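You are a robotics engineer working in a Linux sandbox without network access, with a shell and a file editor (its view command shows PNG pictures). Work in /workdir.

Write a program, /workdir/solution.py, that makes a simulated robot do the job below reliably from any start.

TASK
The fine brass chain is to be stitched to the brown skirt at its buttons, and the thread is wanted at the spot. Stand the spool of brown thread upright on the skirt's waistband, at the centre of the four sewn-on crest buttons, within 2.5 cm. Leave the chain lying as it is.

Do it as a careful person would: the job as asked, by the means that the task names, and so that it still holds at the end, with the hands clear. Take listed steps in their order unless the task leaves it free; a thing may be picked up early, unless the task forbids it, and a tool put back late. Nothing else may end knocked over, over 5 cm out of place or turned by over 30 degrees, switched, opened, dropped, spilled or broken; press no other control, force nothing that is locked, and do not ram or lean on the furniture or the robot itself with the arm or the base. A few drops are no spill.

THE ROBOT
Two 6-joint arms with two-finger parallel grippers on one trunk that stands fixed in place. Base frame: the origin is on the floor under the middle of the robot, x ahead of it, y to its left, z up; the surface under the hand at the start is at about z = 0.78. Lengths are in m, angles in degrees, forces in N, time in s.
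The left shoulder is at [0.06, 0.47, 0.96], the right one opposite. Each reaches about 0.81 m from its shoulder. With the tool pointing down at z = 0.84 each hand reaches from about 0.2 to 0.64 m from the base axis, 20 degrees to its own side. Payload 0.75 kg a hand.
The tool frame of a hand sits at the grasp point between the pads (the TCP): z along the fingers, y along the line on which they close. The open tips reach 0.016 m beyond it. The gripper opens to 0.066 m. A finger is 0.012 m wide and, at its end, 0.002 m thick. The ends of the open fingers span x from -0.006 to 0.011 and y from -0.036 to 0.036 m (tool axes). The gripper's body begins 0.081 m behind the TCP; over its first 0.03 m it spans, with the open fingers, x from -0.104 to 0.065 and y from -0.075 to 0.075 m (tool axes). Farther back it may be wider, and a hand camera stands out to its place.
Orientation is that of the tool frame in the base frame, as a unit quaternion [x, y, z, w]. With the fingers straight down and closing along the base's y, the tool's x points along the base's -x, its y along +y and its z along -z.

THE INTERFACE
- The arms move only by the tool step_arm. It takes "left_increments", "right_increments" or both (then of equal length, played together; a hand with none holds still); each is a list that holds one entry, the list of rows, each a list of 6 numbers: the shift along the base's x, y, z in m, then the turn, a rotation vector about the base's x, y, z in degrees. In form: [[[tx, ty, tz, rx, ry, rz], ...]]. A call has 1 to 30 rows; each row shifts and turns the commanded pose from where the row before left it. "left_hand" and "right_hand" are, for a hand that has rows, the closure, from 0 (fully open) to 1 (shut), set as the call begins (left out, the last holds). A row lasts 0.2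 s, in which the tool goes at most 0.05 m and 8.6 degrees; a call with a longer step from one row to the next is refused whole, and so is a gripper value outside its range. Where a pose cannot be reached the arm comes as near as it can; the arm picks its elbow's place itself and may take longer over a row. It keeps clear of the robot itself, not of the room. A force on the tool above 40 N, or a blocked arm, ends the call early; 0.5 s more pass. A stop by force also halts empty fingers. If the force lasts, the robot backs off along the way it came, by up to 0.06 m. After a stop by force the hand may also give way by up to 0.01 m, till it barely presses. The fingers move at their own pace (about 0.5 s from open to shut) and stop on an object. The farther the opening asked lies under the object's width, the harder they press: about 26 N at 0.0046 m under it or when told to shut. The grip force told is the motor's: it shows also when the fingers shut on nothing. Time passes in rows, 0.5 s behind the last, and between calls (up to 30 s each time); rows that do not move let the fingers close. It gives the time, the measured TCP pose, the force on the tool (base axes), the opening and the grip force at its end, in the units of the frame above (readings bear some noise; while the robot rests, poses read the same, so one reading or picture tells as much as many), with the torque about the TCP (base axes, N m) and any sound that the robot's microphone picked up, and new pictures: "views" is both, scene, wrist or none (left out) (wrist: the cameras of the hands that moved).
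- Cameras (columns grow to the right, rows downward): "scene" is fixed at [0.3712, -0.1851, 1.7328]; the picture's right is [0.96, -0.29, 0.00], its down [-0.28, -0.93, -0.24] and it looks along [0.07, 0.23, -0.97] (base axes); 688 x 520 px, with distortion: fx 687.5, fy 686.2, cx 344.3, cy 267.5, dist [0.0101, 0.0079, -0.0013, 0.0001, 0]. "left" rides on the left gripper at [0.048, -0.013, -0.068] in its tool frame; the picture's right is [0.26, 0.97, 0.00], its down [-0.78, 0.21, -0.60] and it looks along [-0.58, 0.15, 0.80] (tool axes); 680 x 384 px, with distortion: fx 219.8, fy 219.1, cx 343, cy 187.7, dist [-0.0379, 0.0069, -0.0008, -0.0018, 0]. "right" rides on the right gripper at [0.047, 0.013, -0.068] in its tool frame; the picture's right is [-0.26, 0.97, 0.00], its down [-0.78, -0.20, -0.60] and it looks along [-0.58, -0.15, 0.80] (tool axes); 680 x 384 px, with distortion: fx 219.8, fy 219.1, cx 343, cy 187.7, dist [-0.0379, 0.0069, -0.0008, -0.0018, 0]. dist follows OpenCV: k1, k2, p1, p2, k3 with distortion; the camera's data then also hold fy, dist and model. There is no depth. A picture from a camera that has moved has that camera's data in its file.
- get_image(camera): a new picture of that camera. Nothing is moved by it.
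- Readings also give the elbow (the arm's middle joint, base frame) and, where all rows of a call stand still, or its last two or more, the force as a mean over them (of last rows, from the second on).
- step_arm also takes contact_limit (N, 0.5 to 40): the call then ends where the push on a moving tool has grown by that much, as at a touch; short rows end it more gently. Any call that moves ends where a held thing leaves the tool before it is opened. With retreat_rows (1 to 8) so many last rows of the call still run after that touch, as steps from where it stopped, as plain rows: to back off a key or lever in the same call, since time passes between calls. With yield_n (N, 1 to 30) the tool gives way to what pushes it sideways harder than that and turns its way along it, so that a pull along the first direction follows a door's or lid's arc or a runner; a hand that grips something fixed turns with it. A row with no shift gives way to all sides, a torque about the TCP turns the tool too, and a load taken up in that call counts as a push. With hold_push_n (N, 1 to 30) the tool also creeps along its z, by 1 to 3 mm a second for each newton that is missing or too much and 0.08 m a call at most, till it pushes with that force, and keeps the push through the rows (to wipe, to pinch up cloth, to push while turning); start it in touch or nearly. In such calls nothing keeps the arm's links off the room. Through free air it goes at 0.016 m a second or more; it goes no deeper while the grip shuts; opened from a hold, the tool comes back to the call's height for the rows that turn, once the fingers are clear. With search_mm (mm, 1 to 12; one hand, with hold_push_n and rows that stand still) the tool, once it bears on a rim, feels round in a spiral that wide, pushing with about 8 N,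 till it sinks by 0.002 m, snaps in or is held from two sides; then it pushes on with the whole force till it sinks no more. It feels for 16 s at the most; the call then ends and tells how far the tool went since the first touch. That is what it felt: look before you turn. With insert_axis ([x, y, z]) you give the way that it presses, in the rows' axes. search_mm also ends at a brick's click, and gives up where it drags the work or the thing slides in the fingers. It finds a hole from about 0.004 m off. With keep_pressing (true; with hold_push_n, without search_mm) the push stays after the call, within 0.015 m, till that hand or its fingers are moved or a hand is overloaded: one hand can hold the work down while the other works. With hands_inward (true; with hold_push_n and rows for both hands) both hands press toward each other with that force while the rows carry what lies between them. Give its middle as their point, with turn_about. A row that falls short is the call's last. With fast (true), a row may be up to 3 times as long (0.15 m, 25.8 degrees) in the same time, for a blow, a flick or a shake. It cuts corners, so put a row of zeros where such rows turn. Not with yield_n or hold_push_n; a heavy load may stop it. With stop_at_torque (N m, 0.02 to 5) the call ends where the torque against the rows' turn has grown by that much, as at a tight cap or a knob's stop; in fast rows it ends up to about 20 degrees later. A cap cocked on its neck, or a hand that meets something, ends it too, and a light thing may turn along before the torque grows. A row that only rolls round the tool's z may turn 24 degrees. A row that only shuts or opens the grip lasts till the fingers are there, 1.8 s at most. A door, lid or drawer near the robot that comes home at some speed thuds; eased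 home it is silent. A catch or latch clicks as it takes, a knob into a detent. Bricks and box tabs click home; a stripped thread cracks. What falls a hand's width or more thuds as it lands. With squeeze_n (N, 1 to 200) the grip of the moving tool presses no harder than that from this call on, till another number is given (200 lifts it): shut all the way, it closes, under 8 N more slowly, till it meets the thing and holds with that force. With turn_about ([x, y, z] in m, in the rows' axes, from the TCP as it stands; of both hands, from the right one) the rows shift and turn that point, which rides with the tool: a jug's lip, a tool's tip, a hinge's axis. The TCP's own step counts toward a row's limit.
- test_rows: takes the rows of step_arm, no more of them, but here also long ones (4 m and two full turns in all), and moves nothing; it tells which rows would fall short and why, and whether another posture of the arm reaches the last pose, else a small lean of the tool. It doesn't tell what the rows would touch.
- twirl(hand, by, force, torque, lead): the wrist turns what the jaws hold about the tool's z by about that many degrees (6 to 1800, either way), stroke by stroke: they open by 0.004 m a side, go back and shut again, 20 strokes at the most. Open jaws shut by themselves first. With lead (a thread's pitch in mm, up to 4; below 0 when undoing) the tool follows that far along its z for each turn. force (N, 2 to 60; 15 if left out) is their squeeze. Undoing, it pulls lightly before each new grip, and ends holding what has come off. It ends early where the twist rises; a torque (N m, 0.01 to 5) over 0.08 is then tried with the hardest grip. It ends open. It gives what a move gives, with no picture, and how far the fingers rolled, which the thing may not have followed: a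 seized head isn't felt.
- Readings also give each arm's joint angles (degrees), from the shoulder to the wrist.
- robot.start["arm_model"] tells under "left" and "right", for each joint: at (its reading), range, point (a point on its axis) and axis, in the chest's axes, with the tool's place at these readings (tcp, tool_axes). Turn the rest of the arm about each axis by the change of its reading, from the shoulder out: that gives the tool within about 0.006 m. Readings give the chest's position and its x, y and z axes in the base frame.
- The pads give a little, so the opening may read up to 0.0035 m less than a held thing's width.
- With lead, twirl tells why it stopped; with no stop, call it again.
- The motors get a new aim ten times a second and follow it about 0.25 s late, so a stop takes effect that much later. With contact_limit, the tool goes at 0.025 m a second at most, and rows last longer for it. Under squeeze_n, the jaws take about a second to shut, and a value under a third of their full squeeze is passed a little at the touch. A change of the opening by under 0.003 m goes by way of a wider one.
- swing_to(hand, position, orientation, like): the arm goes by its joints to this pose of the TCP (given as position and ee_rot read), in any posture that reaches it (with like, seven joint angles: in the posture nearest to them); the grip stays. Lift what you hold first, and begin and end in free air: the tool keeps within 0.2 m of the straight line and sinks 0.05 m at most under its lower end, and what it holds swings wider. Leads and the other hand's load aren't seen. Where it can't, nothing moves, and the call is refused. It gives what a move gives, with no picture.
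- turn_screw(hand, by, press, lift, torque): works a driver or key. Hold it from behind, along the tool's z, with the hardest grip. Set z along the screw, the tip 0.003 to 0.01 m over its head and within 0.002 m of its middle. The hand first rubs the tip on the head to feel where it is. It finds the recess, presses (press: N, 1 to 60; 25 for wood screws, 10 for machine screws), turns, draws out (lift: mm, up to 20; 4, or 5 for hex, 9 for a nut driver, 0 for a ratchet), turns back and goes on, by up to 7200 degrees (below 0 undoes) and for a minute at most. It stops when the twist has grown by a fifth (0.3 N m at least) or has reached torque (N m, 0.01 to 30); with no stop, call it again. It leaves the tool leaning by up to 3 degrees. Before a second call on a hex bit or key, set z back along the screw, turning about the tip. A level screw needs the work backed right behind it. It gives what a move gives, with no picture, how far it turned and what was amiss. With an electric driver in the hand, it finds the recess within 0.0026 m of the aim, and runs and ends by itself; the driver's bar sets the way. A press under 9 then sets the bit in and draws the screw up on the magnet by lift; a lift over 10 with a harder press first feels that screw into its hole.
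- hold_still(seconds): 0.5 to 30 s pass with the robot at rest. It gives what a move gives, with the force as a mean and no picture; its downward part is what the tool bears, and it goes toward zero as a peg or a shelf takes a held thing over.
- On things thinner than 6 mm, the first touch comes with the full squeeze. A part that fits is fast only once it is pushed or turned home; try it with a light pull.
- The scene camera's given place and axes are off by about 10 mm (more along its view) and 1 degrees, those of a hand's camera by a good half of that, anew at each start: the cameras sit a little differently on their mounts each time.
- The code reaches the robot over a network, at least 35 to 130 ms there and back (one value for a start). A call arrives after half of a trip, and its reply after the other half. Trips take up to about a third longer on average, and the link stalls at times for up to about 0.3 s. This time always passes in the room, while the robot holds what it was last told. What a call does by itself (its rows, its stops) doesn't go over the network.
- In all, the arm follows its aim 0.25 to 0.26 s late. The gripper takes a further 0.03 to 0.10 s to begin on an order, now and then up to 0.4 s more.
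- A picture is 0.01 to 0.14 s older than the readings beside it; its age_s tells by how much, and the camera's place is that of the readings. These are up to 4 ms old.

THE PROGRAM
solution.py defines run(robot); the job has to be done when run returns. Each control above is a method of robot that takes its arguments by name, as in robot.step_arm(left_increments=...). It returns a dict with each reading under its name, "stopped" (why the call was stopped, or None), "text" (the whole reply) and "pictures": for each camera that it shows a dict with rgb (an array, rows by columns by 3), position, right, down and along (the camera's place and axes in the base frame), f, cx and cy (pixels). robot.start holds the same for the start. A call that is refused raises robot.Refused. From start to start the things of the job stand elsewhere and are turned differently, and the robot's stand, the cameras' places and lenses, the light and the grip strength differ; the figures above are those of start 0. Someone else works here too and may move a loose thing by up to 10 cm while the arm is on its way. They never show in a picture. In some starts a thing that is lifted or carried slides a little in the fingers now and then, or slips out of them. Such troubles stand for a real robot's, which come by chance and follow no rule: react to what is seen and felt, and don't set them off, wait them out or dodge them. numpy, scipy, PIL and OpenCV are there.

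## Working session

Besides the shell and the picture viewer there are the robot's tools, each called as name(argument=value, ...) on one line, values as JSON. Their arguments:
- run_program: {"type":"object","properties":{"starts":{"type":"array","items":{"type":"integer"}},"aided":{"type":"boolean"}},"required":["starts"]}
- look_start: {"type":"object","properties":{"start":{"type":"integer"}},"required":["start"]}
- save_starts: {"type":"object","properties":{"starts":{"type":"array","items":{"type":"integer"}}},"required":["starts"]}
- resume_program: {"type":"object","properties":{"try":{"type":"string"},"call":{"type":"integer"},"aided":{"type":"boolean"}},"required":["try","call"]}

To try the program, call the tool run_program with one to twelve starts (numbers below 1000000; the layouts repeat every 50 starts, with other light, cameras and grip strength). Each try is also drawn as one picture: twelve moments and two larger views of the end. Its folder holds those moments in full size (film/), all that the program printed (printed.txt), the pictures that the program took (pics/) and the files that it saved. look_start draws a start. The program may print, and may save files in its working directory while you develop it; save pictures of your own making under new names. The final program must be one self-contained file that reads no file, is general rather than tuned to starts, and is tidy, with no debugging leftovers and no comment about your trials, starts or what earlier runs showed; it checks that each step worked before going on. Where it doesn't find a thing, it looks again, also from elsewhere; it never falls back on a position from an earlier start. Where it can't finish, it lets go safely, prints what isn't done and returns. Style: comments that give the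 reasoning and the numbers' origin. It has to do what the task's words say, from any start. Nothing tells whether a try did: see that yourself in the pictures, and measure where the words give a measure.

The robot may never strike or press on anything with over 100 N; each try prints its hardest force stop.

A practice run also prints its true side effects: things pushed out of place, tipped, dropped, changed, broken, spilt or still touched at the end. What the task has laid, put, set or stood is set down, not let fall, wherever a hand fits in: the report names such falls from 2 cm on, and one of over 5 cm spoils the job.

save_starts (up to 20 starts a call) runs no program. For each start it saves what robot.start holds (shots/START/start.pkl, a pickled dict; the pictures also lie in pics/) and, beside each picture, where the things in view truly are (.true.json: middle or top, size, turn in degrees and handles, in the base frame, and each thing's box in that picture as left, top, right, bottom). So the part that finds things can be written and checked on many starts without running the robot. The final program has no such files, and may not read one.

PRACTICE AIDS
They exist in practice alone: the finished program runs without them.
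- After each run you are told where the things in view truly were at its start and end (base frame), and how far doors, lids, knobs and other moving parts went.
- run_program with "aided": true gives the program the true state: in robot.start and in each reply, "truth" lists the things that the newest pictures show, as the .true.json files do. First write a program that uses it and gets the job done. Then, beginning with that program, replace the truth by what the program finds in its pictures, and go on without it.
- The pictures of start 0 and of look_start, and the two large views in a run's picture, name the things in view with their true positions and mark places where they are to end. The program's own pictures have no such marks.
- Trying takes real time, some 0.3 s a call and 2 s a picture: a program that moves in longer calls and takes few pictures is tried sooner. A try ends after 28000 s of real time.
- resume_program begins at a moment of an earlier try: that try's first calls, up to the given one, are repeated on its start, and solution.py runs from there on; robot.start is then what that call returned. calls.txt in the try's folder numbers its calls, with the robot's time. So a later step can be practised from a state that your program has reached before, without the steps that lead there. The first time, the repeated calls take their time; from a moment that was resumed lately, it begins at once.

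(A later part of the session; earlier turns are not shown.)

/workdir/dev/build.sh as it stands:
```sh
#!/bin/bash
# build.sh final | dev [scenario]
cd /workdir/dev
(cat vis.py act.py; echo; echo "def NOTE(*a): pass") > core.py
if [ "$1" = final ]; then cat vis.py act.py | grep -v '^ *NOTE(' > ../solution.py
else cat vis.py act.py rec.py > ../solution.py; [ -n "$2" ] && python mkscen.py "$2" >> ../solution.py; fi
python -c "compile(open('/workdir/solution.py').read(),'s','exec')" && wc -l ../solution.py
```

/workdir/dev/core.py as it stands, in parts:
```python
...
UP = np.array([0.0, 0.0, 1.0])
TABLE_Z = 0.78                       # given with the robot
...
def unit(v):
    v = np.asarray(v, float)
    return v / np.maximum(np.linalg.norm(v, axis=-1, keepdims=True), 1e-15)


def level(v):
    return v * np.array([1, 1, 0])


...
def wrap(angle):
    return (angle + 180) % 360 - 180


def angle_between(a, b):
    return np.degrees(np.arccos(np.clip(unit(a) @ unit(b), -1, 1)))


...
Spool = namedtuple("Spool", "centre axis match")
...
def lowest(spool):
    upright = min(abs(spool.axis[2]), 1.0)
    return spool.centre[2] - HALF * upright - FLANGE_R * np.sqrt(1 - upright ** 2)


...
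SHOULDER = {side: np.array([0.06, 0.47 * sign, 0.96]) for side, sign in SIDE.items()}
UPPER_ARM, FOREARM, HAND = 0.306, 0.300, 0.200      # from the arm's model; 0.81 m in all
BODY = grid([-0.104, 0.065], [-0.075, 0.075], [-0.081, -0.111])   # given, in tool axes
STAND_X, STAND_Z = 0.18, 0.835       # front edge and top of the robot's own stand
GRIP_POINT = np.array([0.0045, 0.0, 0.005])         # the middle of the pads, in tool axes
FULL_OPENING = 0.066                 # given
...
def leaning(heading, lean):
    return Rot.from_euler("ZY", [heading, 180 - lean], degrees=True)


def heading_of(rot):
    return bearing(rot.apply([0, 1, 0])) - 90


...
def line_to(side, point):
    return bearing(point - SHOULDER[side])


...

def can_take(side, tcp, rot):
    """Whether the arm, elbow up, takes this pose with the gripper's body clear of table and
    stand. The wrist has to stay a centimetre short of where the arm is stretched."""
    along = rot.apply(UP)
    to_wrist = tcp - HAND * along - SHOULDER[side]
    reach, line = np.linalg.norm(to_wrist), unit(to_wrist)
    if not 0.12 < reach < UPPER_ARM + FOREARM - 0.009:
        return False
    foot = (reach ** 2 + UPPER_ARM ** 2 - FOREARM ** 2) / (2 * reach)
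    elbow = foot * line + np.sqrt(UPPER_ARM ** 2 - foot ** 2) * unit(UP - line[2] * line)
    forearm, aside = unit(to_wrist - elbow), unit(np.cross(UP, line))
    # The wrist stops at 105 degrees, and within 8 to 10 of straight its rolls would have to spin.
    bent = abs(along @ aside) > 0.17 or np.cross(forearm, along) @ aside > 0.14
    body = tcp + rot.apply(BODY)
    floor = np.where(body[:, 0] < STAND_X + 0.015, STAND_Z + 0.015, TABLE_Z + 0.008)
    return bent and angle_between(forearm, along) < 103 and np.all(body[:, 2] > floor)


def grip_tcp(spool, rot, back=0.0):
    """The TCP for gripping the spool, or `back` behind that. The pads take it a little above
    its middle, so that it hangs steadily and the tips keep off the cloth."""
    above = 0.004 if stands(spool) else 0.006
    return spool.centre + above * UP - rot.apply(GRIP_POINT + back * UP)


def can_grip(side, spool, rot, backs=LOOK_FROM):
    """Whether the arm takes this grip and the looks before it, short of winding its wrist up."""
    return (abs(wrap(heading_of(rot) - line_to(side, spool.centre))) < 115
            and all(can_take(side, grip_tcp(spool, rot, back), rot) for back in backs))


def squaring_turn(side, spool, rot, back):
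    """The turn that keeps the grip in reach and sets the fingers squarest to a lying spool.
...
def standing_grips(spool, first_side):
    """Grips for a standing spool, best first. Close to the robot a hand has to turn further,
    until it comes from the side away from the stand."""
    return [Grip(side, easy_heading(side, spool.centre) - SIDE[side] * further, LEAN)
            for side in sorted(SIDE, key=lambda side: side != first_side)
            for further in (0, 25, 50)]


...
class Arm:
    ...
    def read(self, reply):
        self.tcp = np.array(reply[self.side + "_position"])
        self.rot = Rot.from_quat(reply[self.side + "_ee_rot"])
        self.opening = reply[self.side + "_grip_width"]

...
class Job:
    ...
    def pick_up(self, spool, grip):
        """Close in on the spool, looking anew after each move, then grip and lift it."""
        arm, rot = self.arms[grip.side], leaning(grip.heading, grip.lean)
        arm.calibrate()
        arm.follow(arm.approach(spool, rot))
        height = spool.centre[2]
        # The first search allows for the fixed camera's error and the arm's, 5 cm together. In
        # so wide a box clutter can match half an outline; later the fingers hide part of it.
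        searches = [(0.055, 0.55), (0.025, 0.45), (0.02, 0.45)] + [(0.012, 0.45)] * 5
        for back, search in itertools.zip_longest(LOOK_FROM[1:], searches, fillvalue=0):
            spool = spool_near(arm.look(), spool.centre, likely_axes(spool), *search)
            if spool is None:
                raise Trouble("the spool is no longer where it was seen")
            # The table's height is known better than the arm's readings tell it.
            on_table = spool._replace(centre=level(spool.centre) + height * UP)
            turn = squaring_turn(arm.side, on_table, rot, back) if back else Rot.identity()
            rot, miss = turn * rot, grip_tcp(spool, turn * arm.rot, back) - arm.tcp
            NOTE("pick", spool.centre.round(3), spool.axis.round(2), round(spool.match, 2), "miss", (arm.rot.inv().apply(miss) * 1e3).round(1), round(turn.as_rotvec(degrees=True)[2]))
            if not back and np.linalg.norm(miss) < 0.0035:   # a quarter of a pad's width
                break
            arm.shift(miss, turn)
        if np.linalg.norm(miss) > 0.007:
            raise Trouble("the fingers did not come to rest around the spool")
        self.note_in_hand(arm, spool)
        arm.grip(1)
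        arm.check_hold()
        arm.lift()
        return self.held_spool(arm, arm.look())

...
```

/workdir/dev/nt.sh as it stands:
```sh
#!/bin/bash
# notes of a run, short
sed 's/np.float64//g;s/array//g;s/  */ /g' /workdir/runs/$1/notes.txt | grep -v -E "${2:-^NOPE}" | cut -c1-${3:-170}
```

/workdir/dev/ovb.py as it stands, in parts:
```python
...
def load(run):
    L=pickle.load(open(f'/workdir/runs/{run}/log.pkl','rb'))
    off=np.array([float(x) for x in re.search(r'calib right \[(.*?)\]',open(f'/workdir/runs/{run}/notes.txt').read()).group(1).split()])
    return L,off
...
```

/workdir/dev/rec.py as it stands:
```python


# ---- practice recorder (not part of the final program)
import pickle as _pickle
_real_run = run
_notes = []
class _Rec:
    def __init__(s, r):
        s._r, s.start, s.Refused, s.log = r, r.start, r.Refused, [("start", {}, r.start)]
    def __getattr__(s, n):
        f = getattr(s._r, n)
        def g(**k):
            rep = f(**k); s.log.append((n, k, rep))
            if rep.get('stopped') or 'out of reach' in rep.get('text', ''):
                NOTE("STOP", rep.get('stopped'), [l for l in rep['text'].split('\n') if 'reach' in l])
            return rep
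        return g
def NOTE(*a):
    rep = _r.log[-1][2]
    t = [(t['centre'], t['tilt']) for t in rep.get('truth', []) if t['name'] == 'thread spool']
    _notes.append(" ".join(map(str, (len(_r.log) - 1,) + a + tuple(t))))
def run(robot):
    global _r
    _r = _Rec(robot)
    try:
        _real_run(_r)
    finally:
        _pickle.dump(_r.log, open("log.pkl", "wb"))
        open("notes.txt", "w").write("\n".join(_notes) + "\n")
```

run_program(starts=[32,0,5,11,21], aided=true)

```text
start 32: the program ran to its end; ended at 374 s after 177 calls; force stops 0; side effects: thread brown tipped; picture: runs/039_start32/film.png
truly, at the start (base frame, m): thread spool middle [0.416, -0.04, 0.801], turned 128.0 degrees; gathered skirt middle [0.742, -0.105, 0.786], its own corners [[0.598, 0.048, 0.789], [0.614, -0.262, 0.789], [0.997, -0.377, 0.783], [0.99, 0.156, 0.783]], 100% lying open; fine brass chain middle [0.668, -0.038, 0.788]; spare crest button middle [0.515, 0.26, 0.785], turned 40.0 degrees; spare crest button middle [0.53, 0.3, 0.785], turned -70.0 degrees; sewn crest button middle [0.62, -0.061, 0.786], turned -89.0 degrees; spare crest button middle [0.585, 0.31, 0.785], turned -150.0 degrees; sewn crest button middle [0.627, -0.155, 0.787], turned -93.0 degrees; sewn crest button middle [0.655, -0.059, 0.786], turned -58.0 degrees; sewn crest button middle [0.661, -0.154, 0.786], turned -97.0 degrees
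truly, at the end (base frame, m): thread spool middle [0.666, -0.055, 0.797], turned -114.0 degrees; gathered skirt middle [0.753, -0.084, 0.786], its own corners [[0.621, 0.079, 0.789], [0.613, -0.23, 0.789], [0.985, -0.375, 0.783], [1.02, 0.156, 0.783]], 100% lying open; fine brass chain middle [0.684, -0.011, 0.788]; spare crest button middle [0.515, 0.26, 0.785], turned 40.0 degrees; spare crest button middle [0.53, 0.3, 0.785], turned -70.0 degrees; spare crest button middle [0.585, 0.31, 0.785], turned -150.0 degrees; white dish middle [0.54, 0.46, 0.79], turned -90.0 degrees; large cog charm middle [0.585, -0.485, 0.783], turned -90.0 degrees
truly, parts that move: chain-nose pliers grip turns from 21 (shut) to 0 (open) degrees: 20.8 at the start, 20.8 to 20.8 on the way, 20.8 at the end; chain-nose pliers grip turns from 17 (shut) to 0 (open) degrees: 17 at the start, 17 to 17 on the way, 17 at the end; chain-nose pliers grip turns from 21 (shut) to 0 (open) degrees: 20.8 at the start, 20.8 to 20.8 on the way, 20.8 at the end; chain-nose pliers grip turns from 21 (shut) to 0 (open) degrees: 20.8 at the start, 20.8 to 20.8 on the way, 20.8 at the end; chain-nose pliers grip turns from 17 (shut) to 0 (open) degrees: 17 at the start, 17 to 17 on the way, 17 at the end; chain-nose pliers grip turns from 17 (shut) to 0 (open) degrees: 17 at the start, 17 to 17 on the way, 17 at the end; chain-nose pliers grip turns from 21 (shut) to 0 (open) degrees: 20.8 at the start, 20.8 to 20.8 on the way, 20.8 at the end; chain-nose pliers grip turns from 17 (shut) to 0 (open) degrees: 17 at the start, 17 to 17 on the way, 17 at the end
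Trouble: the spool is out of the right hand's reach.
Trouble: the right arm stopped: out of reach.
Trouble: the right arm stopped: out of reach.
Trouble: the spool is out of the right hand's reach.
Trouble: the right arm stopped: out of reach.
Trouble: the right arm stopped: out of reach.
Trouble: the spool is out of the right hand's reach.
Trouble: the right arm stopped: out of reach.
Trouble: the right arm stopped: out of reach.
Trouble: the right arm stopped: out of reach.
Trouble: the spool is no longer where it was seen.
Trouble: the right arm stopped: out of reach.
Not done: the spool was not seen standing at the centre of the four buttons.

start 0: the program ran to its end; ended at 110 s after 64 calls; force stops 0; side effects: none; picture: runs/039_start0/film.png
truly, at the start (base frame, m): thread spool middle [0.42, 0.136, 0.801], turned -3.0 degrees; gathered skirt middle [0.742, -0.105, 0.786], its own corners [[0.598, 0.048, 0.789], [0.614, -0.262, 0.789], [0.997, -0.377, 0.783], [0.99, 0.156, 0.783]], 100% lying open; fine brass chain middle [0.668, -0.038, 0.788]; sewn crest button middle [0.62, -0.061, 0.786], turned -89.0 degrees; sewn crest button middle [0.627, -0.155, 0.787], turned -93.0 degrees; spare crest button middle [0.515, 0.26, 0.785], turned 40.0 degrees; sewn crest button middle [0.655, -0.059, 0.786], turned -58.0 degrees; sewn crest button middle [0.661, -0.154, 0.786], turned -97.0 degrees; spare crest button middle [0.53, 0.3, 0.785], turned -70.0 degrees; spare crest button middle [0.585, 0.31, 0.785], turned -150.0 degrees; chain-nose pliers middle [0.714, 0.014, 0.788], turned -103.0 degrees; chain-nose pliers grip middle [0.714, -0.222, 0.788], turned to 20.8 degrees (shut 21.0, open 0.0); chain-nose pliers middle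 [0.73, -0.205, 0.787], turned 135.0 degrees
truly, at the end (base frame, m): thread spool middle [0.647, -0.106, 0.805], turned -59.0 degrees; gathered skirt middle [0.742, -0.105, 0.786], its own corners [[0.598, 0.048, 0.789], [0.614, -0.262, 0.789], [0.997, -0.377, 0.783], [0.99, 0.155, 0.783]], 100% lying open; fine brass chain middle [0.668, -0.038, 0.788]; spare crest button middle [0.515, 0.26, 0.785], turned 40.0 degrees; spare crest button middle [0.53, 0.3, 0.785], turned -70.0 degrees; white dish middle [0.54, 0.46, 0.79], turned -90.0 degrees; spare crest button middle [0.585, 0.31, 0.785], turned -150.0 degrees; large cog charm middle [0.585, -0.485, 0.783], turned -90.0 degrees; sewn crest button middle [0.627, -0.155, 0.787], turned -93.0 degrees
truly, parts that move: chain-nose pliers grip turns from 21 (shut) to 0 (open) degrees: 20.8 at the start, 20.8 to 20.8 on the way, 20.8 at the end; chain-nose pliers grip turns from 17 (shut) to 0 (open) degrees: 17 at the start, 17 to 17 on the way, 17 at the end; chain-nose pliers grip turns from 17 (shut) to 0 (open) degrees: 17 at the start, 17 to 17 on the way, 17 at the end; chain-nose pliers grip turns from 21 (shut) to 0 (open) degrees: 20.8 at the start, 20.8 to 20.8 on the way, 20.8 at the end
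Done: the spool stands 7 mm from the buttons' centre.

start 5: the program ran to its end; ended at 281 s after 164 calls; force stops 0; side effects: none; picture: runs/039_start5/film.png
truly, at the start (base frame, m): thread spool middle [0.44, -0.025, 0.801], turned -134.0 degrees; gathered skirt middle [0.742, -0.105, 0.786], its own corners [[0.598, 0.048, 0.789], [0.614, -0.262, 0.789], [0.997, -0.377, 0.783], [0.99, 0.156, 0.783]], 100% lying open; fine brass chain middle [0.668, -0.038, 0.788]; sewn crest button middle [0.627, -0.155, 0.787], turned -93.0 degrees; sewn crest button middle [0.62, -0.061, 0.786], turned -89.0 degrees; sewn crest button middle [0.661, -0.154, 0.786], turned -97.0 degrees; sewn crest button middle [0.655, -0.059, 0.786], turned -58.0 degrees; spare crest button middle [0.515, 0.26, 0.785], turned 40.0 degrees; spare crest button middle [0.53, 0.3, 0.785], turned -70.0 degrees; chain-nose pliers grip middle [0.714, -0.222, 0.788], turned to 20.8 degrees (shut 21.0, open 0.0); chain-nose pliers middle [0.73, -0.205, 0.787], turned 135.0 degrees; spare crest button middle [0.585, 0.31, 0.785], turned -150.0 degrees; large cog charm middle [0.585, -0.485, 0.783], turned -90.0 degrees; chain-nose pliers middle [0.714, 0.014, 0.788], turned -103.0 degrees; chain-nose pliers grip middle [0.735, 0.011, 0.788], turned to 17.0 degrees (shut 17.0, open 0.0)
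truly, at the end (base frame, m): thread spool middle [0.651, -0.107, 0.806], turned -122.0 degrees; gathered skirt middle [0.742, -0.105, 0.786], its own corners [[0.598, 0.048, 0.789], [0.614, -0.262, 0.789], [0.997, -0.377, 0.783], [0.99, 0.156, 0.783]], 100% lying open; fine brass chain middle [0.668, -0.038, 0.788]; spare crest button middle [0.515, 0.26, 0.785], turned 40.0 degrees; spare crest button middle [0.53, 0.3, 0.785], turned -70.0 degrees; white dish middle [0.54, 0.46, 0.79], turned -90.0 degrees; spare crest button middle [0.585, 0.31, 0.785], turned -150.0 degrees; large cog charm middle [0.585, -0.485, 0.783], turned -90.0 degrees; sewn crest button middle [0.627, -0.155, 0.787], turned -93.0 degrees
truly, parts that move: chain-nose pliers grip turns from 21 (shut) to 0 (open) degrees: 20.8 at the start, 20.8 to 20.8 on the way, 20.8 at the end; chain-nose pliers grip turns from 17 (shut) to 0 (open) degrees: 17 at the start, 17 to 17 on the way, 17 at the end; ring side turns from 0 (shut) to -30 (open) degrees: 0 at the start, 0 to 0 on the way, 0 at the end; chain-nose pliers grip turns from 21 (shut) to 0 (open) degrees: 20.8 at the start, 20.8 to 20.8 on the way, 20.8 at the end
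Trouble: the spool is no longer where it was seen.
Trouble: the spool is no longer where it was seen.
Done: the spool stands 9 mm from the buttons' centre.

start 11: the program ran to its end; ended at 304 s after 173 calls; force stops 0; side effects: none; picture: runs/039_start11/film.png
truly, at the start (base frame, m): thread spool middle [0.313, -0.041, 0.801], turned -97.0 degrees; gathered skirt middle [0.742, -0.155, 0.786], its own corners [[0.598, -0.002, 0.789], [0.614, -0.312, 0.789], [0.997, -0.427, 0.783], [0.99, 0.106, 0.783]], 100% lying open; fine brass chain middle [0.668, -0.088, 0.788]; spare crest button middle [0.515, 0.21, 0.785], turned 40.0 degrees; spare crest button middle [0.53, 0.25, 0.785], turned -70.0 degrees; sewn crest button middle [0.62, -0.111, 0.786], turned -89.0 degrees; sewn crest button middle [0.627, -0.205, 0.787], turned -93.0 degrees; spare crest button middle [0.585, 0.26, 0.785], turned -150.0 degrees; sewn crest button middle [0.655, -0.109, 0.786], turned -58.0 degrees; sewn crest button middle [0.661, -0.204, 0.786], turned -97.0 degrees; chain-nose pliers middle [0.714, -0.036, 0.788], turned -103.0 degrees; chain-nose pliers grip middle [0.714, -0.272, 0.788], turned to 20.8 degrees (shut 21.0, open 0.0); chain-nose pliers grip middle [0.735, -0.039, 0.788], turned to 17.0 degrees (shut 17.0, open 0.0); chain-nose pliers middle [0.73, -0.255, 0.787], turned 135.0 degrees
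truly, at the end (base frame, m): thread spool middle [0.637, -0.163, 0.807], turned 84.0 degrees; gathered skirt middle [0.742, -0.155, 0.786], its own corners [[0.598, -0.003, 0.789], [0.614, -0.312, 0.788], [0.997, -0.427, 0.783], [0.989, 0.106, 0.783]], 100% lying open; fine brass chain middle [0.668, -0.088, 0.788]; spare crest button middle [0.515, 0.21, 0.785], turned 40.0 degrees; spare crest button middle [0.53, 0.25, 0.785], turned -70.0 degrees; white dish middle [0.54, 0.41, 0.79], turned -90.0 degrees; spare crest button middle [0.585, 0.26, 0.785], turned -150.0 degrees; sewn crest button middle [0.627, -0.205, 0.786], turned -93.0 degrees; large cog charm middle [0.585, -0.535, 0.783], turned -90.0 degrees; sewn crest button middle [0.661, -0.205, 0.786], turned -97.0 degrees; sewn crest button middle [0.62, -0.111, 0.786], turned -89.0 degrees
truly, parts that move: chain-nose pliers grip turns from 21 (shut) to 0 (open) degrees: 20.8 at the start, 20.8 to 20.8 on the way, 20.8 at the end; chain-nose pliers grip turns from 17 (shut) to 0 (open) degrees: 17 at the start, 17 to 17 on the way, 17 at the end; chain-nose pliers grip turns from 21 (shut) to 0 (open) degrees: 20.8 at the start, 20.8 to 20.8 on the way, 20.8 at the end; chain-nose pliers grip turns from 17 (shut) to 0 (open) degrees: 17 at the start, 17 to 17 on the way, 17 at the end; chain-nose pliers grip turns from 17 (shut) to 0 (open) degrees: 17 at the start, 17 to 17 on the way, 17 at the end
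Done: the spool stands 6 mm from the buttons' centre.

start 21: the program ran to its end; ended at 112 s after 65 calls; force stops 0; side effects: none; picture: runs/039_start21/film.png
truly, at the start (base frame, m): thread spool middle [0.427, 0.052, 0.801], turned 126.0 degrees; gathered skirt middle [0.742, -0.105, 0.786], its own corners [[0.598, 0.048, 0.789], [0.614, -0.262, 0.789], [0.997, -0.377, 0.783], [0.99, 0.156, 0.783]], 100% lying open; fine brass chain middle [0.668, -0.038, 0.788]; spare crest button middle [0.515, 0.26, 0.785], turned 40.0 degrees; spare crest button middle [0.53, 0.3, 0.785], turned -70.0 degrees; spare crest button middle [0.585, 0.31, 0.785], turned -150.0 degrees; sewn crest button middle [0.627, -0.155, 0.787], turned -93.0 degrees; sewn crest button middle [0.661, -0.154, 0.786], turned -97.0 degrees; sewn crest button middle [0.62, -0.061, 0.786], turned -89.0 degrees; white dish middle [0.54, 0.46, 0.79], turned -90.0 degrees; large cog charm middle [0.585, -0.485, 0.783], turned -90.0 degrees; sewn crest button middle [0.655, -0.059, 0.786], turned -58.0 degrees; chain-nose pliers grip middle [0.714, -0.222, 0.788], turned to 20.8 degrees (shut 21.0, open 0.0); marking chalk middle [0.723, 0.283, 0.786], turned -70.0 degrees; chain-nose pliers middle [0.714, 0.014, 0.788], turned -103.0 degrees; chain-nose pliers middle [0.73, -0.205, 0.787], turned 135.0 degrees
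truly, at the end (base frame, m): thread spool middle [0.649, -0.105, 0.805], turned 151.0 degrees; gathered skirt middle [0.742, -0.105, 0.786], its own corners [[0.598, 0.048, 0.789], [0.614, -0.262, 0.789], [0.997, -0.377, 0.783], [0.99, 0.155, 0.783]], 100% lying open; fine brass chain middle [0.668, -0.038, 0.788]; spare crest button middle [0.515, 0.26, 0.785], turned 40.0 degrees; spare crest button middle [0.53, 0.3, 0.785], turned -70.0 degrees; spare crest button middle [0.585, 0.31, 0.785], turned -150.0 degrees; white dish middle [0.54, 0.46, 0.79], turned -90.0 degrees; large cog charm middle [0.585, -0.485, 0.783], turned -90.0 degrees; sewn crest button middle [0.627, -0.155, 0.787], turned -93.0 degrees; small cog charm middle [0.61, -0.518, 0.783], turned -65.0 degrees
truly, parts that move: chain-nose pliers grip turns from 21 (shut) to 0 (open) degrees: 20.8 at the start, 20.8 to 20.8 on the way, 20.8 at the end; chain-nose pliers grip turns from 17 (shut) to 0 (open) degrees: 17 at the start, 17 to 17 on the way, 17 at the end; chain-nose pliers grip turns from 21 (shut) to 0 (open) degrees: 20.8 at the start, 20.8 to 20.8 on the way, 20.8 at the end
Done: the spool stands 8 mm from the buttons' centre.
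```

```bash
cd /workdir/dev; ./nt.sh 039_start32 " table | leg " 200 | tail -n +7 | head -48; for s in 0 21; do ./nt.sh 039_start$s " table | leg " 120 | grep -A2 SCEN; done
```

```text
23 SCENARIO READY ([0.654, -0.086, 0.798], 90)
29 survey [ 0.642 -0.082 0.797] [-0.94 0.33 0.02] 0.87 [ 0.63 -0.104 0.788] [0.008 0.001 0. ] 0.0251 [[0.36, 0.1], [0.36, -0.1]] ([0.654, -0.086, 0.798], 90)
30 grip right -35 45 ([0.654, -0.086, 0.798], 90)
35 survey [ 0.642 -0.082 0.796] [-0.94 0.33 0.03] 0.87 [ 0.63 -0.104 0.788] [0.008 0.001 0. ] 0.0254 [[0.36, 0.1], [0.36, -0.1]] ([0.654, -0.086, 0.798], 90)
36 grip right 37 45 ([0.654, -0.086, 0.798], 90)
38 pick [ 0.627 -0.081 0.759] [-0.96 0.24 -0.11] 0.67 miss [29.4 7.6 80. ] 5 ([0.654, -0.086, 0.798], 90)
40 pick [ 0.626 -0.068 0.764] [-0.97 0.23 -0.1 ] 0.59 miss [-19.5 2.5 31.4] 1 ([0.654, -0.086, 0.798], 90)
42 pick [ 0.631 -0.067 0.769] [-0.99 0.14 -0.05] 0.62 miss [-4.1 -4.5 26. ] 0 ([0.654, -0.086, 0.798], 90)
43 STOP None ['right hand out of reach, approached as far as the arm can: row 2 (row 2: joint 2 at its end (1 is at the shoulder); short by 0.008 m and 0.0 degrees)'] ([0.654, -0.086, 0.798], 90)
49 survey [ 0.642 -0.082 0.796] [-0.94 0.33 0.02] 0.88 [ 0.63 -0.104 0.788] [0.008 0.001 0. ] 0.0254 [[0.36, 0.1], [0.36, -0.1]] ([0.654, -0.086, 0.798], 90)
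50 grip right 19 45 ([0.654, -0.086, 0.798], 90)
52 pick [ 0.629 -0.069 0.769] [-0.97 0.23 -0.1 ] 0.77 miss [23.6 5. 77.3] 18 ([0.654, -0.086, 0.798], 90)
54 pick [ 0.627 -0.065 0.769] [-0.98 0.2 -0.09] 0.58 miss [-6.5 -1. 24.7] 2 ([0.654, -0.086, 0.798], 90)
56 pick [ 0.631 -0.063 0.763] [-0.98 0.19 -0.04] 0.55 miss [-1.2 -0.8 37.7] 0 ([0.654, -0.086, 0.798], 90)
57 STOP None ['right hand out of reach, approached as far as the arm can: row 4 (row 4: joint 2 at its end (1 is at the shoulder); short by 0.007 m and 0.0 degrees)'] ([0.654, -0.086, 0.798], 90)
64 survey [ 0.642 -0.082 0.797] [-0.94 0.33 0.03] 0.86 [ 0.63 -0.104 0.788] [0.008 0.001 0. ] 0.0251 [[0.36, 0.1], [0.36, -0.1]] ([0.654, -0.086, 0.798], 90)
65 grip right -35 45 ([0.654, -0.086, 0.798], 90)
70 survey [ 0.642 -0.082 0.796] [-0.94 0.33 0.03] 0.86 [ 0.63 -0.104 0.788] [0.008 0.001 0. ] 0.0253 [[0.36, 0.1], [0.36, -0.1]] ([0.654, -0.086, 0.798], 90)
71 grip right 37 45 ([0.654, -0.086, 0.798], 90)
73 pick [ 0.628 -0.082 0.76 ] [-0.96 0.24 -0.13] 0.65 miss [34.9 11.2 77.6] 5 ([0.654, -0.086, 0.798], 90)
75 pick [ 0.625 -0.067 0.765] [-0.98 0.18 -0.05] 0.63 miss [-21.4 7.3 30.8] -2 ([0.654, -0.086, 0.798], 90)
77 pick [ 0.633 -0.067 0.766] [-0.91 0.36 -0.18] 0.48 miss [-1.2 -8. 29.1] 0 ([0.654, -0.086, 0.798], 90)
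78 STOP None ['right hand out of reach, approached as far as the arm can: row 3 (row 3: joint 2 at its end (1 is at the shoulder); short by 0.007 m and 0.0 degrees)'] ([0.654, -0.086, 0.798], 90)
84 survey [ 0.642 -0.082 0.796] [-0.94 0.33 0.03] 0.87 [ 0.63 -0.104 0.788] [0.008 0.001 0. ] 0.0253 [[0.36, 0.1], [0.36, -0.1]] ([0.654, -0.086, 0.798], 90)
85 grip right 19 45 ([0.654, -0.086, 0.798], 90)
87 pick [ 0.628 -0.069 0.77 ] [-0.97 0.22 -0.11] 0.7 miss [23.5 3.5 79. ] 18 ([0.654, -0.086, 0.798], 90)
89 pick [ 0.631 -0.044 0.76 ] [-0.97 0.22 -0.09] 0.5 miss [-16. 6.4 46.1] -6 ([0.654, -0.086, 0.798], 90)
91 pick [ 0.636 -0.049 0.773] [-0.94 0.3 -0.17] 0.51 miss [-10.7 -4.9 21. ] 0 ([0.654, -0.086, 0.798], 90)
92 STOP None ['right hand out of reach, approached as far as the arm can: row 3 (row 3: joint 2 at its end (1 is at the shoulder); short by 0.003 m and 0.0 degrees)'] ([0.654, -0.086, 0.798], 90)
98 survey [ 0.641 -0.082 0.796] [-0.94 0.35 0.03] 0.85 [ 0.63 -0.104 0.788] [0.008 0.001 0. ] 0.0246 [[0.36, 0.1], [0.36, -0.1]] ([0.653, -0.086, 0.798], 90)
99 grip right -36 45 ([0.653, -0.086, 0.798], 90)
104 survey [ 0.641 -0.082 0.796] [-0.94 0.35 0.03] 0.82 [ 0.63 -0.104 0.788] [0.008 0.001 0. ] 0.0243 [[0.36, 0.1], [0.36, -0.1]] ([0.653, -0.086, 0.798], 90)
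105 grip right 36 45 ([0.653, -0.086, 0.798], 90)
107 pick [ 0.626 -0.08 0.761] [-0.96 0.25 -0.12] 0.66 miss [34.7 10.3 78. ] 6 ([0.653, -0.086, 0.798], 90)
109 pick [ 0.624 -0.067 0.765] [-0.98 0.21 -0.06] 0.62 miss [-17.9 5.3 32.6] 2 ([0.653, -0.086, 0.798], 90)
111 pick [ 0.63 -0.064 0.762] [-0.98 0.17 -0.05] 0.55 miss [-1.5 -5.3 33.9] 0 ([0.653, -0.086, 0.798], 90)
112 STOP None ['right hand out of reach, approached as far as the arm can: row 2 (row 2: joint 2 at its end (1 is at the shoulder); short by 0.005 m and 0.0 degrees)'] ([0.653, -0.086, 0.798], 90)
118 survey [ 0.642 -0.079 0.796] [-0.93 0.36 0.02] 0.89 [ 0.63 -0.104 0.788] [0.008 0.001 0. ] 0.0276 [[0.36, 0.1], [0.36, -0.1]] ([0.654, -0.083, 0.797], 90)
119 grip right 17 45 ([0.654, -0.083, 0.797], 90)
121 pick [ 0.629 -0.065 0.771] [-0.96 0.27 -0.1 ] 0.77 miss [22.5 1. 77.6] 23 ([0.654, -0.083, 0.797], 90)
123 pick [ 0.63 -0.066 0.762] [-0.88 0.45 -0.16] 0.48 miss [ 1.1 2. 28.4] -11 ([0.654, -0.083, 0.797], 90)
125 pick [ 0.629 -0.055 0.767] [-0.96 0.26 -0.09] 0.52 miss [-7.7 9.4 37.5] 0 ([0.654, -0.083, 0.797], 90)
127 pick [ 0.64 -0.041 0.774] [-0.96 0.26 -0.09] 0.6 miss [-15.9 1. 11.1] 0 ([0.662, -0.069, 0.797], 90)
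128 STOP None ['right hand out of reach, approached as far as the arm can: row 2 (row 2: joint 2 at its end (1 is at the shoulder); short by 0.006 m and 0.0 degrees)'] ([0.667, -0.056, 0.797], 90)
135 survey [ 0.654 -0.052 0.796] [-0.91 0.42 0.03] 0.88 [ 0.641 -0.075 0.788] [ 0.008 -0. -0. ] 0.0267 [[0.36, 0.1], [0.36, -0.1]] ([0.666, -0.055, 0.797], 90)
136 grip right 21 45 ([0.666, -0.055, 0.797], 90)
138 pick [ 0.64 -0.043 0.769] [-0.94 0.33 -0.13] 0.71 miss [21.2 6.2 71.3] 3 ([0.666, -0.055, 0.797], 90)
140 pick [ 0.641 -0.031 0.771] [-0.86 0.47 -0.17] 0.58 miss [-16.4 9.4 31.1] -3 ([0.666, -0.055, 0.797], 90)
24 SCENARIO READY ([0.61, -0.086, 0.807], 8)
28 survey [ 0.587 -0.071 0.805] [0. 0.01 1. ] 0.71 [ 0.617 -0.095 0.788] [0.008 0.001 0. ] 0.0386 [[0.36, 0.1], [0.36, -
29 grip right 8 45 ([0.61, -0.086, 0.807], 8)
23 SCENARIO READY ([0.614, -0.117, 0.805], 0)
29 survey [ 0.598 -0.105 0.803] [0. 0. 1.] 0.95 [ 0.625 -0.093 0.788] [0.008 0.001 0. ] 0.0292 [[0.36, 0.1], [0.36, -0.1
30 grip right 12 45 ([0.614, -0.117, 0.805], 0)
```

```bash
cd /workdir/dev; python - <<'E'
import pickle,numpy as np
from core import *
L=pickle.load(open('/workdir/runs/039_start32/log.pkl','rb'))
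m=L[0][2]['arm_model']['right']; print(m['at'],m['range'])
def elev(side,tcp,rot):
    along=rot.apply(UP); w=tcp-HAND*along-SHOULDER[side]; reach,line=np.linalg.norm(w),unit(w)
    foot=(reach**2+UPPER_ARM**2-FOREARM**2)/(2*reach)
    e=foot*line+np.sqrt(max(UPPER_ARM**2-foot**2,0))*unit(UP-line[2]*line)
    return round(reach,3),round(90-angle_between(e,UP),1),round(w[2],3)
for k in (38,42,43,44,57,58,78,92,112,128):
    r=L[k][2]; print(k,np.round(r['right_position'],3),np.round(r['right_joint angles']),np.round(np.array(r['right_elbow'])-SHOULDER['right'],3),elev('right',np.array(r['right_position']),Rot.from_quat(r['right_ee_rot'])))
import glob
mx=[]
for d in sorted(glob.glob('/workdir/runs/03[1-4]*/'))+sorted(glob.glob('/workdir/runs/02[56]*/')):
    try: L=pickle.load(open(d+'log.pkl','rb'))
    except Exception: continue
    R=[r for n,a,r in L if 'right_joint angles' in r]; r=max(R,key=lambda r:r['right_joint angles'][1])
    mx.append((r['right_joint angles'][1],d[14:-1],elev('right',np.array(r['right_position']),Rot.from_quat(r['right_ee_rot']))))
for x in sorted(mx)[-5:]: print(x)
E
```

```text
[50.51, 8.78, 0.0, 80.2, -0.24, 91.67, 50.39] [[-175.0, 175.0], [-104.0, 70.0], [0.0, 0.0], [2.0, 178.0], [-175.0, 175.0], [-105.0, 126.0], [-175.0, 175.0]]
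38 [ 0.616 -0.156  0.888] [ 19.  47.   0.  62.  47.  52. -75.] [0.245 0.085 0.163] (np.float64(0.548), np.float64(32.2), np.float64(0.069))
42 [ 0.622 -0.087  0.797] [ 25.  67.   0.  40.  45.  53. -74.] [0.272 0.125 0.063] (np.float64(0.588), np.float64(11.9), np.float64(-0.021))
43 [ 0.626 -0.081  0.79 ] [ 25.  70.   0.  34.  44.  54. -71.] [0.274 0.128 0.045] (np.float64(0.594), np.float64(8.7), np.float64(-0.028))
44 [ 0.626 -0.08   0.79 ] [ 25.  70.   0.  34.  44.  54. -71.] [0.274 0.128 0.045] (np.float64(0.594), np.float64(8.6), np.float64(-0.028))
57 [ 0.629 -0.068  0.781] [ 27.  70.   0.  36.  43.  48. -68.] [0.27  0.137 0.046] (np.float64(0.591), np.float64(8.8), np.float64(-0.038))
58 [ 0.629 -0.068  0.78 ] [ 27.  70.   0.  36.  43.  48. -68.] [0.269 0.137 0.046] (np.float64(0.591), np.float64(8.8), np.float64(-0.039))
78 [ 0.631 -0.073  0.783] [ 26.  70.   0.  35.  43.  49. -68.] [0.271 0.134 0.045] (np.float64(0.593), np.float64(8.6), np.float64(-0.035))
92 [ 0.635 -0.051  0.786] [ 30.  70.   0.  35.  38.  42. -57.] [0.263 0.149 0.046] (np.float64(0.592), np.float64(8.9), np.float64(-0.032))
112 [ 0.623 -0.076  0.785] [ 26.  70.   0.  35.  45.  53. -73.] [0.273 0.131 0.046] (np.float64(0.592), np.float64(8.8), np.float64(-0.034))
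128 [ 0.637 -0.047  0.783] [ 30.  70.   0.  37.  37.  39. -55.] [0.261 0.152 0.047] (np.float64(0.591), np.float64(9.2), np.float64(-0.037))
(58.5, '032_start32', (np.float64(0.56), np.float64(20.4), np.float64(-0.018)))
(58.5, '033_start107', (np.float64(0.564), np.float64(20.5), np.float64(-0.006)))
(59.5, '032_start82', (np.float64(0.562), np.float64(19.5), np.float64(-0.022)))
(61.8, '031_start32', (np.float64(0.56), np.float64(17.1), np.float64(-0.051)))
(65.2, '026_start74', (np.float64(0.585), np.float64(13.7), np.float64(-0.011)))
```

```bash
cd /workdir/dev; python - <<'E'
s=open('act.py').read()
def rep(a,b):
    global s
    assert s.count(a)==1,(s.count(a),a)
    s=s.replace(a,b)
rep('''def can_take(side, tcp, rot):
    """Whether the arm, elbow up, takes this pose with the gripper's body clear of table and
    stand. The wrist has to stay a centimetre short of where the arm is stretched."""
''','''def can_take(side, tcp, rot, table_z=TABLE_Z):
    """Whether the arm, elbow up, takes this pose with the gripper's body clear of table and
    stand. The wrist has to stay a centimetre short of where the arm is stretched."""
''')
rep('''    forearm, aside = unit(to_wrist - elbow), unit(np.cross(UP, line))
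''','''    if angle_between(elbow, UP) > 81:    # the shoulder's stop, from the arm's model
        return False
    forearm, aside = unit(to_wrist - elbow), unit(np.cross(UP, line))
''')
rep('''    floor = np.where(body[:, 0] < STAND_X + 0.015, STAND_Z + 0.015, TABLE_Z + 0.008)
''','''    floor = table_z + np.where(body[:, 0] < STAND_X + 0.015, STAND_HEIGHT + 0.015, 0.006)
''')
rep('''STAND_X, STAND_Z = 0.18, 0.835       # front edge and top of the robot's own stand
''','''STAND_X, STAND_HEIGHT = 0.18, 0.055  # the robot's own stand: front edge, top over the table
''')
rep('''    """Whether the arm takes this grip and the looks before it, short of winding its wrist up."""
    return (abs(wrap(heading_of(rot) - line_to(side, spool.centre))) < 115
            and all(can_take(side, grip_tcp(spool, rot, back), rot) for back in backs))
''','''    """Whether the arm takes this grip and the looks before it, short of winding its wrist up.
    The table is where the spool rests, however far off the readings may put that."""
    return abs(wrap(heading_of(rot) - line_to(side, spool.centre))) < 115 and all(
        can_take(side, grip_tcp(spool, rot, back), rot, lowest(spool)) for back in backs)
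''')
rep('''        height = spool.centre[2]
''','')
rep('''            # The table's height is known better than the arm's readings tell it.
            on_table = spool._replace(centre=level(spool.centre) + height * UP)
''','')
rep("squaring_turn(arm.side, on_table, rot, back)","squaring_turn(arm.side, spool, rot, back)")
open('act.py','w').write(s)
E
./build.sh dev; cp core.py /tmp/core_new.py; (cat vis_v4.py act_v4.py; echo; echo "def NOTE(*a): pass") > /tmp/core_old.py; cd /tmp; python - <<'E'
import numpy as np, core_new as N, core_old as O
# where can a standing spool be taken? old vs new
for M in (O,N):
    print(M.__name__)
    for x in np.arange(0.20,0.74,0.03):
        row=''
        for y in np.arange(-0.4,0.41,0.02):
            sp=M.Spool(np.array([x,y,0.803]),M.UP,1); c='.'
            for g in M.standing_grips(sp,'right'):
                r=M.leaning(g.heading,g.lean)
                if all(M.can_take(g.side,M.grip_tcp(sp,r,b),r) for b in M.LOOK_FROM) if M is O else M.can_grip(g.side,sp,r):
                    c=g.side[0]; break
            row+=c
        print(f'{x:.2f}',row)
E
```

```text
1199 ../solution.py
core_old
0.20 .....rrrrrrrrrrrrrrrrrrrrrrrllllllll.....
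0.23 ...rrrrrrrrrrrrrrrrrrrrrrrrrrlllllllll...
0.26 .rrrrrrrrrrrrrrrrrrrrrrrrrrrrrrrllllllll.
0.29 rrrrrrrrrrrrrrrrrrrrrrrrrrrrrrrllllllllll
0.32 rrrrrrrrrrrrrrrrrrrrrrrrrrrrrrrrlllllllll
0.35 rrrrrrrrrrrrrrrrrrrrrrrrrrrrrrrllllllllll
0.38 rrrrrrrrrrrrrrrrrrrrrrrrrrrrrrlllllllllll
0.41 rrrrrrrrrrrrrrrrrrrrrrrrrrrrrrlllllllllll
0.44 rrrrrrrrrrrrrrrrrrrrrrrrrrrrrllllllllllll
0.47 rrrrrrrrrrrrrrrrrrrrrrrrrrrrlllllllllllll
0.50 rrrrrrrrrrrrrrrrrrrrrrrrrrrllllllllllllll
0.53 rrrrrrrrrrrrrrrrrrrrrrrrrllllllllllllllll
0.56 rrrrrrrrrrrrrrrrrrrrrrrrlllllllllllllllll
0.59 rrrrrrrrrrrrrrrrrrrrrrrllllllllllllllllll
0.62 rrrrrrrrrrrrrrrrrrrrrllllllllllllllllllll
0.65 rrrrrrrrrrrrrrrrrrr...lllllllllllllllllll
0.68 rrrrrrrrrrrrrrrrr.......lllllllllllllllll
0.71 rrrrrrrrrrrrrrr...........lllllllllllllll
0.74 rrrrrrrrrrr...................lllllllllll
core_new
0.20 .....rrrrrrrrrrrrrrrrrrrrrrrllllllll.....
0.23 ...rrrrrrrrrrrrrrrrrrrrrrrrrrlllllllll...
0.26 .rrrrrrrrrrrrrrrrrrrrrrrrrrrrrrrllllllll.
0.29 rrrrrrrrrrrrrrrrrrrrrrrrrrrrrrrllllllllll
0.32 rrrrrrrrrrrrrrrrrrrrrrrrrrrrrrrrlllllllll
0.35 rrrrrrrrrrrrrrrrrrrrrrrrrrrrrrrllllllllll
0.38 rrrrrrrrrrrrrrrrrrrrrrrrrrrrrrlllllllllll
0.41 rrrrrrrrrrrrrrrrrrrrrrrrrrrrrrlllllllllll
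0.44 rrrrrrrrrrrrrrrrrrrrrrrrrrrrrllllllllllll
0.47 rrrrrrrrrrrrrrrrrrrrrrrrrrrrlllllllllllll
0.50 rrrrrrrrrrrrrrrrrrrrrrrrrrrllllllllllllll
0.53 rrrrrrrrrrrrrrrrrrrrrrrrrllllllllllllllll
0.56 rrrrrrrrrrrrrrrrrrrrrrrrlllllllllllllllll
0.59 rrrrrrrrrrrrrrrrrrrrrrrllllllllllllllllll
0.62 rrrrrrrrrrrrrrrrrrrrrllllllllllllllllllll
0.65 rrrrrrrrrrrrrrrrrrr...lllllllllllllllllll
0.68 rrrrrrrrrrrrrrrrr.......lllllllllllllllll
0.71 rrrrrrrrrrrrrrr...........lllllllllllllll
0.74 rrrrrrrrrrr...................lllllllllll
```

```bash
cd /workdir/dev; ./build.sh dev "{7:(0.60,-0.14,999,90),(0.416,-0.04):(0.59,-0.1,999,80),13:(0.6,-0.13,999,-90),29:(0.55,-0.1,999,90)}"
```

```text
1235 ../solution.py
```

run_program(starts=[32,7,13,29], aided=true)

```text
start 32: the program ran to its end; ended at 327 s after 198 calls; force stops 0; side effects: none; picture: runs/040_start32/film.png
truly, at the start (base frame, m): thread spool middle [0.416, -0.04, 0.801], turned 128.0 degrees; gathered skirt middle [0.742, -0.105, 0.786], its own corners [[0.598, 0.048, 0.789], [0.614, -0.262, 0.789], [0.997, -0.377, 0.783], [0.99, 0.156, 0.783]], 100% lying open; fine brass chain middle [0.668, -0.038, 0.788]; spare crest button middle [0.515, 0.26, 0.785], turned 40.0 degrees; spare crest button middle [0.53, 0.3, 0.785], turned -70.0 degrees; sewn crest button middle [0.62, -0.061, 0.786], turned -89.0 degrees; spare crest button middle [0.585, 0.31, 0.785], turned -150.0 degrees; sewn crest button middle [0.627, -0.155, 0.787], turned -93.0 degrees; sewn crest button middle [0.655, -0.059, 0.786], turned -58.0 degrees; sewn crest button middle [0.661, -0.154, 0.786], turned -97.0 degrees
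truly, at the end (base frame, m): thread spool middle [0.638, -0.112, 0.805], turned 144.0 degrees; gathered skirt middle [0.733, -0.11, 0.786], its own corners [[0.588, 0.042, 0.789], [0.605, -0.267, 0.789], [0.988, -0.382, 0.783], [0.98, 0.151, 0.783]], 100% lying open; fine brass chain middle [0.659, -0.043, 0.788]; spare crest button middle [0.515, 0.26, 0.785], turned 40.0 degrees; spare crest button middle [0.53, 0.3, 0.785], turned -70.0 degrees; spare crest button middle [0.585, 0.31, 0.785], turned -150.0 degrees; white dish middle [0.54, 0.46, 0.79], turned -90.0 degrees; sewn crest button middle [0.618, -0.16, 0.787], turned -93.0 degrees; large cog charm middle [0.585, -0.485, 0.783], turned -90.0 degrees
truly, parts that move: chain-nose pliers grip turns from 21 (shut) to 0 (open) degrees: 20.8 at the start, 20.8 to 20.8 on the way, 20.8 at the end; chain-nose pliers grip turns from 17 (shut) to 0 (open) degrees: 17 at the start, 17 to 17 on the way, 17 at the end; chain-nose pliers grip turns from 21 (shut) to 0 (open) degrees: 20.8 at the start, 20.8 to 20.9 on the way, 20.9 at the end; chain-nose pliers grip turns from 21 (shut) to 0 (open) degrees: 20.8 at the start, 20.8 to 20.8 on the way, 20.8 at the end; chain-nose pliers grip turns from 17 (shut) to 0 (open) degrees: 17 at the start, 17 to 17 on the way, 17 at the end; chain-nose pliers grip turns from 21 (shut) to 0 (open) degrees: 20.8 at the start, 20.8 to 20.8 on the way, 20.8 at the end; chain-nose pliers grip turns from 17 (shut) to 0 (open) degrees: 17 at the start, 17 to 17 on the way, 17 at the end; chain-nose pliers grip turns from 21 (shut) to 0 (open) degrees: 20.8 at the start, 20.8 to 20.8 on the way, 20.8 at the end
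Trouble: the spool is no longer where it was seen.
Done: the spool stands 5 mm from the buttons' centre.

start 7: the program ran to its end; ended at 240 s after 144 calls; force stops 0; side effects: none; picture: runs/040_start7/film.png
truly, at the start (base frame, m): thread spool middle [0.392, 0.01, 0.801], turned -137.0 degrees; gathered skirt middle [0.742, -0.105, 0.786], its own corners [[0.598, 0.048, 0.789], [0.614, -0.262, 0.789], [0.997, -0.377, 0.783], [0.99, 0.156, 0.783]], 100% lying open; fine brass chain middle [0.668, -0.038, 0.788]; spare crest button middle [0.515, 0.26, 0.785], turned 40.0 degrees; spare crest button middle [0.53, 0.3, 0.785], turned -70.0 degrees; spare crest button middle [0.585, 0.31, 0.785], turned -150.0 degrees; sewn crest button middle [0.62, -0.061, 0.786], turned -89.0 degrees; sewn crest button middle [0.655, -0.059, 0.786], turned -58.0 degrees; white dish middle [0.54, 0.46, 0.79], turned -90.0 degrees
truly, at the end (base frame, m): thread spool middle [0.652, -0.111, 0.805], turned 112.0 degrees; gathered skirt middle [0.742, -0.105, 0.786], its own corners [[0.598, 0.048, 0.789], [0.614, -0.262, 0.789], [0.997, -0.377, 0.783], [0.99, 0.156, 0.783]], 100% lying open; fine brass chain middle [0.668, -0.038, 0.788]; spare crest button middle [0.515, 0.26, 0.785], turned 40.0 degrees; spare crest button middle [0.53, 0.3, 0.785], turned -70.0 degrees; white dish middle [0.54, 0.46, 0.79], turned -90.0 degrees; spare crest button middle [0.585, 0.31, 0.785], turned -150.0 degrees; large cog charm middle [0.585, -0.485, 0.783], turned -90.0 degrees; sewn crest button middle [0.627, -0.155, 0.787], turned -93.0 degrees
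truly, parts that move: chain-nose pliers grip turns from 17 (shut) to 0 (open) degrees: 17 at the start, 17 to 17 on the way, 17 at the end; chain-nose pliers grip turns from 21 (shut) to 0 (open) degrees: 20.8 at the start, 20.8 to 20.8 on the way, 20.8 at the end; chain-nose pliers grip turns from 21 (shut) to 0 (open) degrees: 20.8 at the start, 20.8 to 20.8 on the way, 20.8 at the end
Done: the spool stands 11 mm from the buttons' centre.

start 13: the program ran to its end; ended at 225 s after 136 calls; force stops 0; side effects: none; picture: runs/040_start13/film.png
truly, at the start (base frame, m): thread spool middle [0.37, -0.001, 0.801], turned -51.0 degrees; gathered skirt middle [0.742, -0.155, 0.786], its own corners [[0.598, -0.002, 0.789], [0.614, -0.312, 0.789], [0.997, -0.427, 0.783], [0.99, 0.106, 0.783]], 100% lying open; fine brass chain middle [0.668, -0.088, 0.788]; spare crest button middle [0.515, 0.21, 0.785], turned 40.0 degrees; spare crest button middle [0.53, 0.25, 0.785], turned -70.0 degrees; sewn crest button middle [0.627, -0.205, 0.787], turned -93.0 degrees; sewn crest button middle [0.62, -0.111, 0.786], turned -89.0 degrees; spare crest button middle [0.585, 0.26, 0.785], turned -150.0 degrees; sewn crest button middle [0.661, -0.204, 0.786], turned -97.0 degrees; sewn crest button middle [0.655, -0.109, 0.786], turned -58.0 degrees; chain-nose pliers grip middle [0.714, -0.272, 0.788], turned to 20.8 degrees (shut 21.0, open 0.0); white dish middle [0.54, 0.41, 0.79], turned -90.0 degrees; chain-nose pliers middle [0.73, -0.255, 0.787], turned 135.0 degrees; chain-nose pliers middle [0.714, -0.036, 0.788], turned -103.0 degrees; chain-nose pliers grip middle [0.735, -0.039, 0.788], turned to 17.0 degrees (shut 17.0, open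 0.0); marking chalk middle [0.723, 0.233, 0.786], turned -70.0 degrees
truly, at the end (base frame, m): thread spool middle [0.65, -0.157, 0.805], turned -54.0 degrees; gathered skirt middle [0.742, -0.155, 0.786], its own corners [[0.598, -0.002, 0.789], [0.614, -0.312, 0.789], [0.997, -0.427, 0.783], [0.99, 0.106, 0.783]], 100% lying open; fine brass chain middle [0.668, -0.088, 0.788]; spare crest button middle [0.515, 0.21, 0.785], turned 40.0 degrees; spare crest button middle [0.53, 0.25, 0.785], turned -70.0 degrees; white dish middle [0.54, 0.41, 0.79], turned -90.0 degrees; spare crest button middle [0.585, 0.26, 0.785], turned -150.0 degrees; sewn crest button middle [0.627, -0.205, 0.787], turned -93.0 degrees; large cog charm middle [0.585, -0.535, 0.783], turned -90.0 degrees; sewn crest button middle [0.62, -0.111, 0.786], turned -89.0 degrees; sewn crest button middle [0.661, -0.204, 0.786], turned -97.0 degrees
truly, parts that move: chain-nose pliers grip turns from 21 (shut) to 0 (open) degrees: 20.8 at the start, 20.8 to 20.8 on the way, 20.8 at the end; chain-nose pliers grip turns from 17 (shut) to 0 (open) degrees: 17 at the start, 17 to 17 on the way, 17 at the end; chain-nose pliers grip turns from 17 (shut) to 0 (open) degrees: 17 at the start, 17 to 17 on the way, 17 at the end; chain-nose pliers grip turns from 21 (shut) to 0 (open) degrees: 20.8 at the start, 20.8 to 20.8 on the way, 20.8 at the end
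Done: the spool stands 9 mm from the buttons' centre.

start 29: the program ran to its end; ended at 301 s after 158 calls; force stops 0; side effects: none; picture: runs/040_start29/film.png
truly, at the start (base frame, m): thread spool middle [0.397, 0.038, 0.801], turned -116.0 degrees; gathered skirt middle [0.742, -0.105, 0.786], its own corners [[0.598, 0.048, 0.789], [0.614, -0.262, 0.789], [0.997, -0.377, 0.783], [0.99, 0.156, 0.783]], 100% lying open; fine brass chain middle [0.668, -0.038, 0.788]; sewn crest button middle [0.627, -0.155, 0.787], turned -93.0 degrees; sewn crest button middle [0.62, -0.061, 0.786], turned -89.0 degrees; sewn crest button middle [0.661, -0.154, 0.786], turned -97.0 degrees; sewn crest button middle [0.655, -0.059, 0.786], turned -58.0 degrees; chain-nose pliers grip middle [0.714, -0.222, 0.788], turned to 20.8 degrees (shut 21.0, open 0.0); spare crest button middle [0.515, 0.26, 0.785], turned 40.0 degrees; chain-nose pliers middle [0.73, -0.205, 0.787], turned 135.0 degrees; spare crest button middle [0.53, 0.3, 0.785], turned -70.0 degrees
truly, at the end (base frame, m): thread spool middle [0.65, -0.106, 0.805], turned 94.0 degrees; gathered skirt middle [0.742, -0.105, 0.786], its own corners [[0.598, 0.048, 0.789], [0.614, -0.262, 0.789], [0.997, -0.377, 0.783], [0.99, 0.156, 0.783]], 100% lying open; fine brass chain middle [0.668, -0.038, 0.788]; spare crest button middle [0.515, 0.26, 0.785], turned 40.0 degrees; spare crest button middle [0.53, 0.3, 0.785], turned -70.0 degrees; spare crest button middle [0.585, 0.31, 0.785], turned -150.0 degrees; white dish middle [0.54, 0.46, 0.79], turned -90.0 degrees; large cog charm middle [0.585, -0.485, 0.783], turned -90.0 degrees; sewn crest button middle [0.627, -0.155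, 0.787], turned -93.0 degrees; small cog charm middle [0.61, -0.518, 0.783], turned -65.0 degrees; sewn crest button middle [0.661, -0.154, 0.786], turned -97.0 degrees; large cog charm middle [0.64, -0.492, 0.783], turned -40.0 degrees
truly, parts that move: chain-nose pliers grip turns from 21 (shut) to 0 (open) degrees: 20.8 at the start, 20.8 to 20.8 on the way, 20.8 at the end; chain-nose pliers grip turns from 17 (shut) to 0 (open) degrees: 17 at the start, 17 to 17 on the way, 17 at the end; chain-nose pliers grip turns from 21 (shut) to 0 (open) degrees: 20.8 at the start, 20.8 to 20.8 on the way, 20.8 at the end; chain-nose pliers grip turns from 17 (shut) to 0 (open) degrees: 17 at the start, 17 to 17 on the way, 17 at the end
Trouble: no camera shows the spool.
Trouble: no camera shows the spool.
Done: the spool stands 8 mm from the buttons' centre.
```

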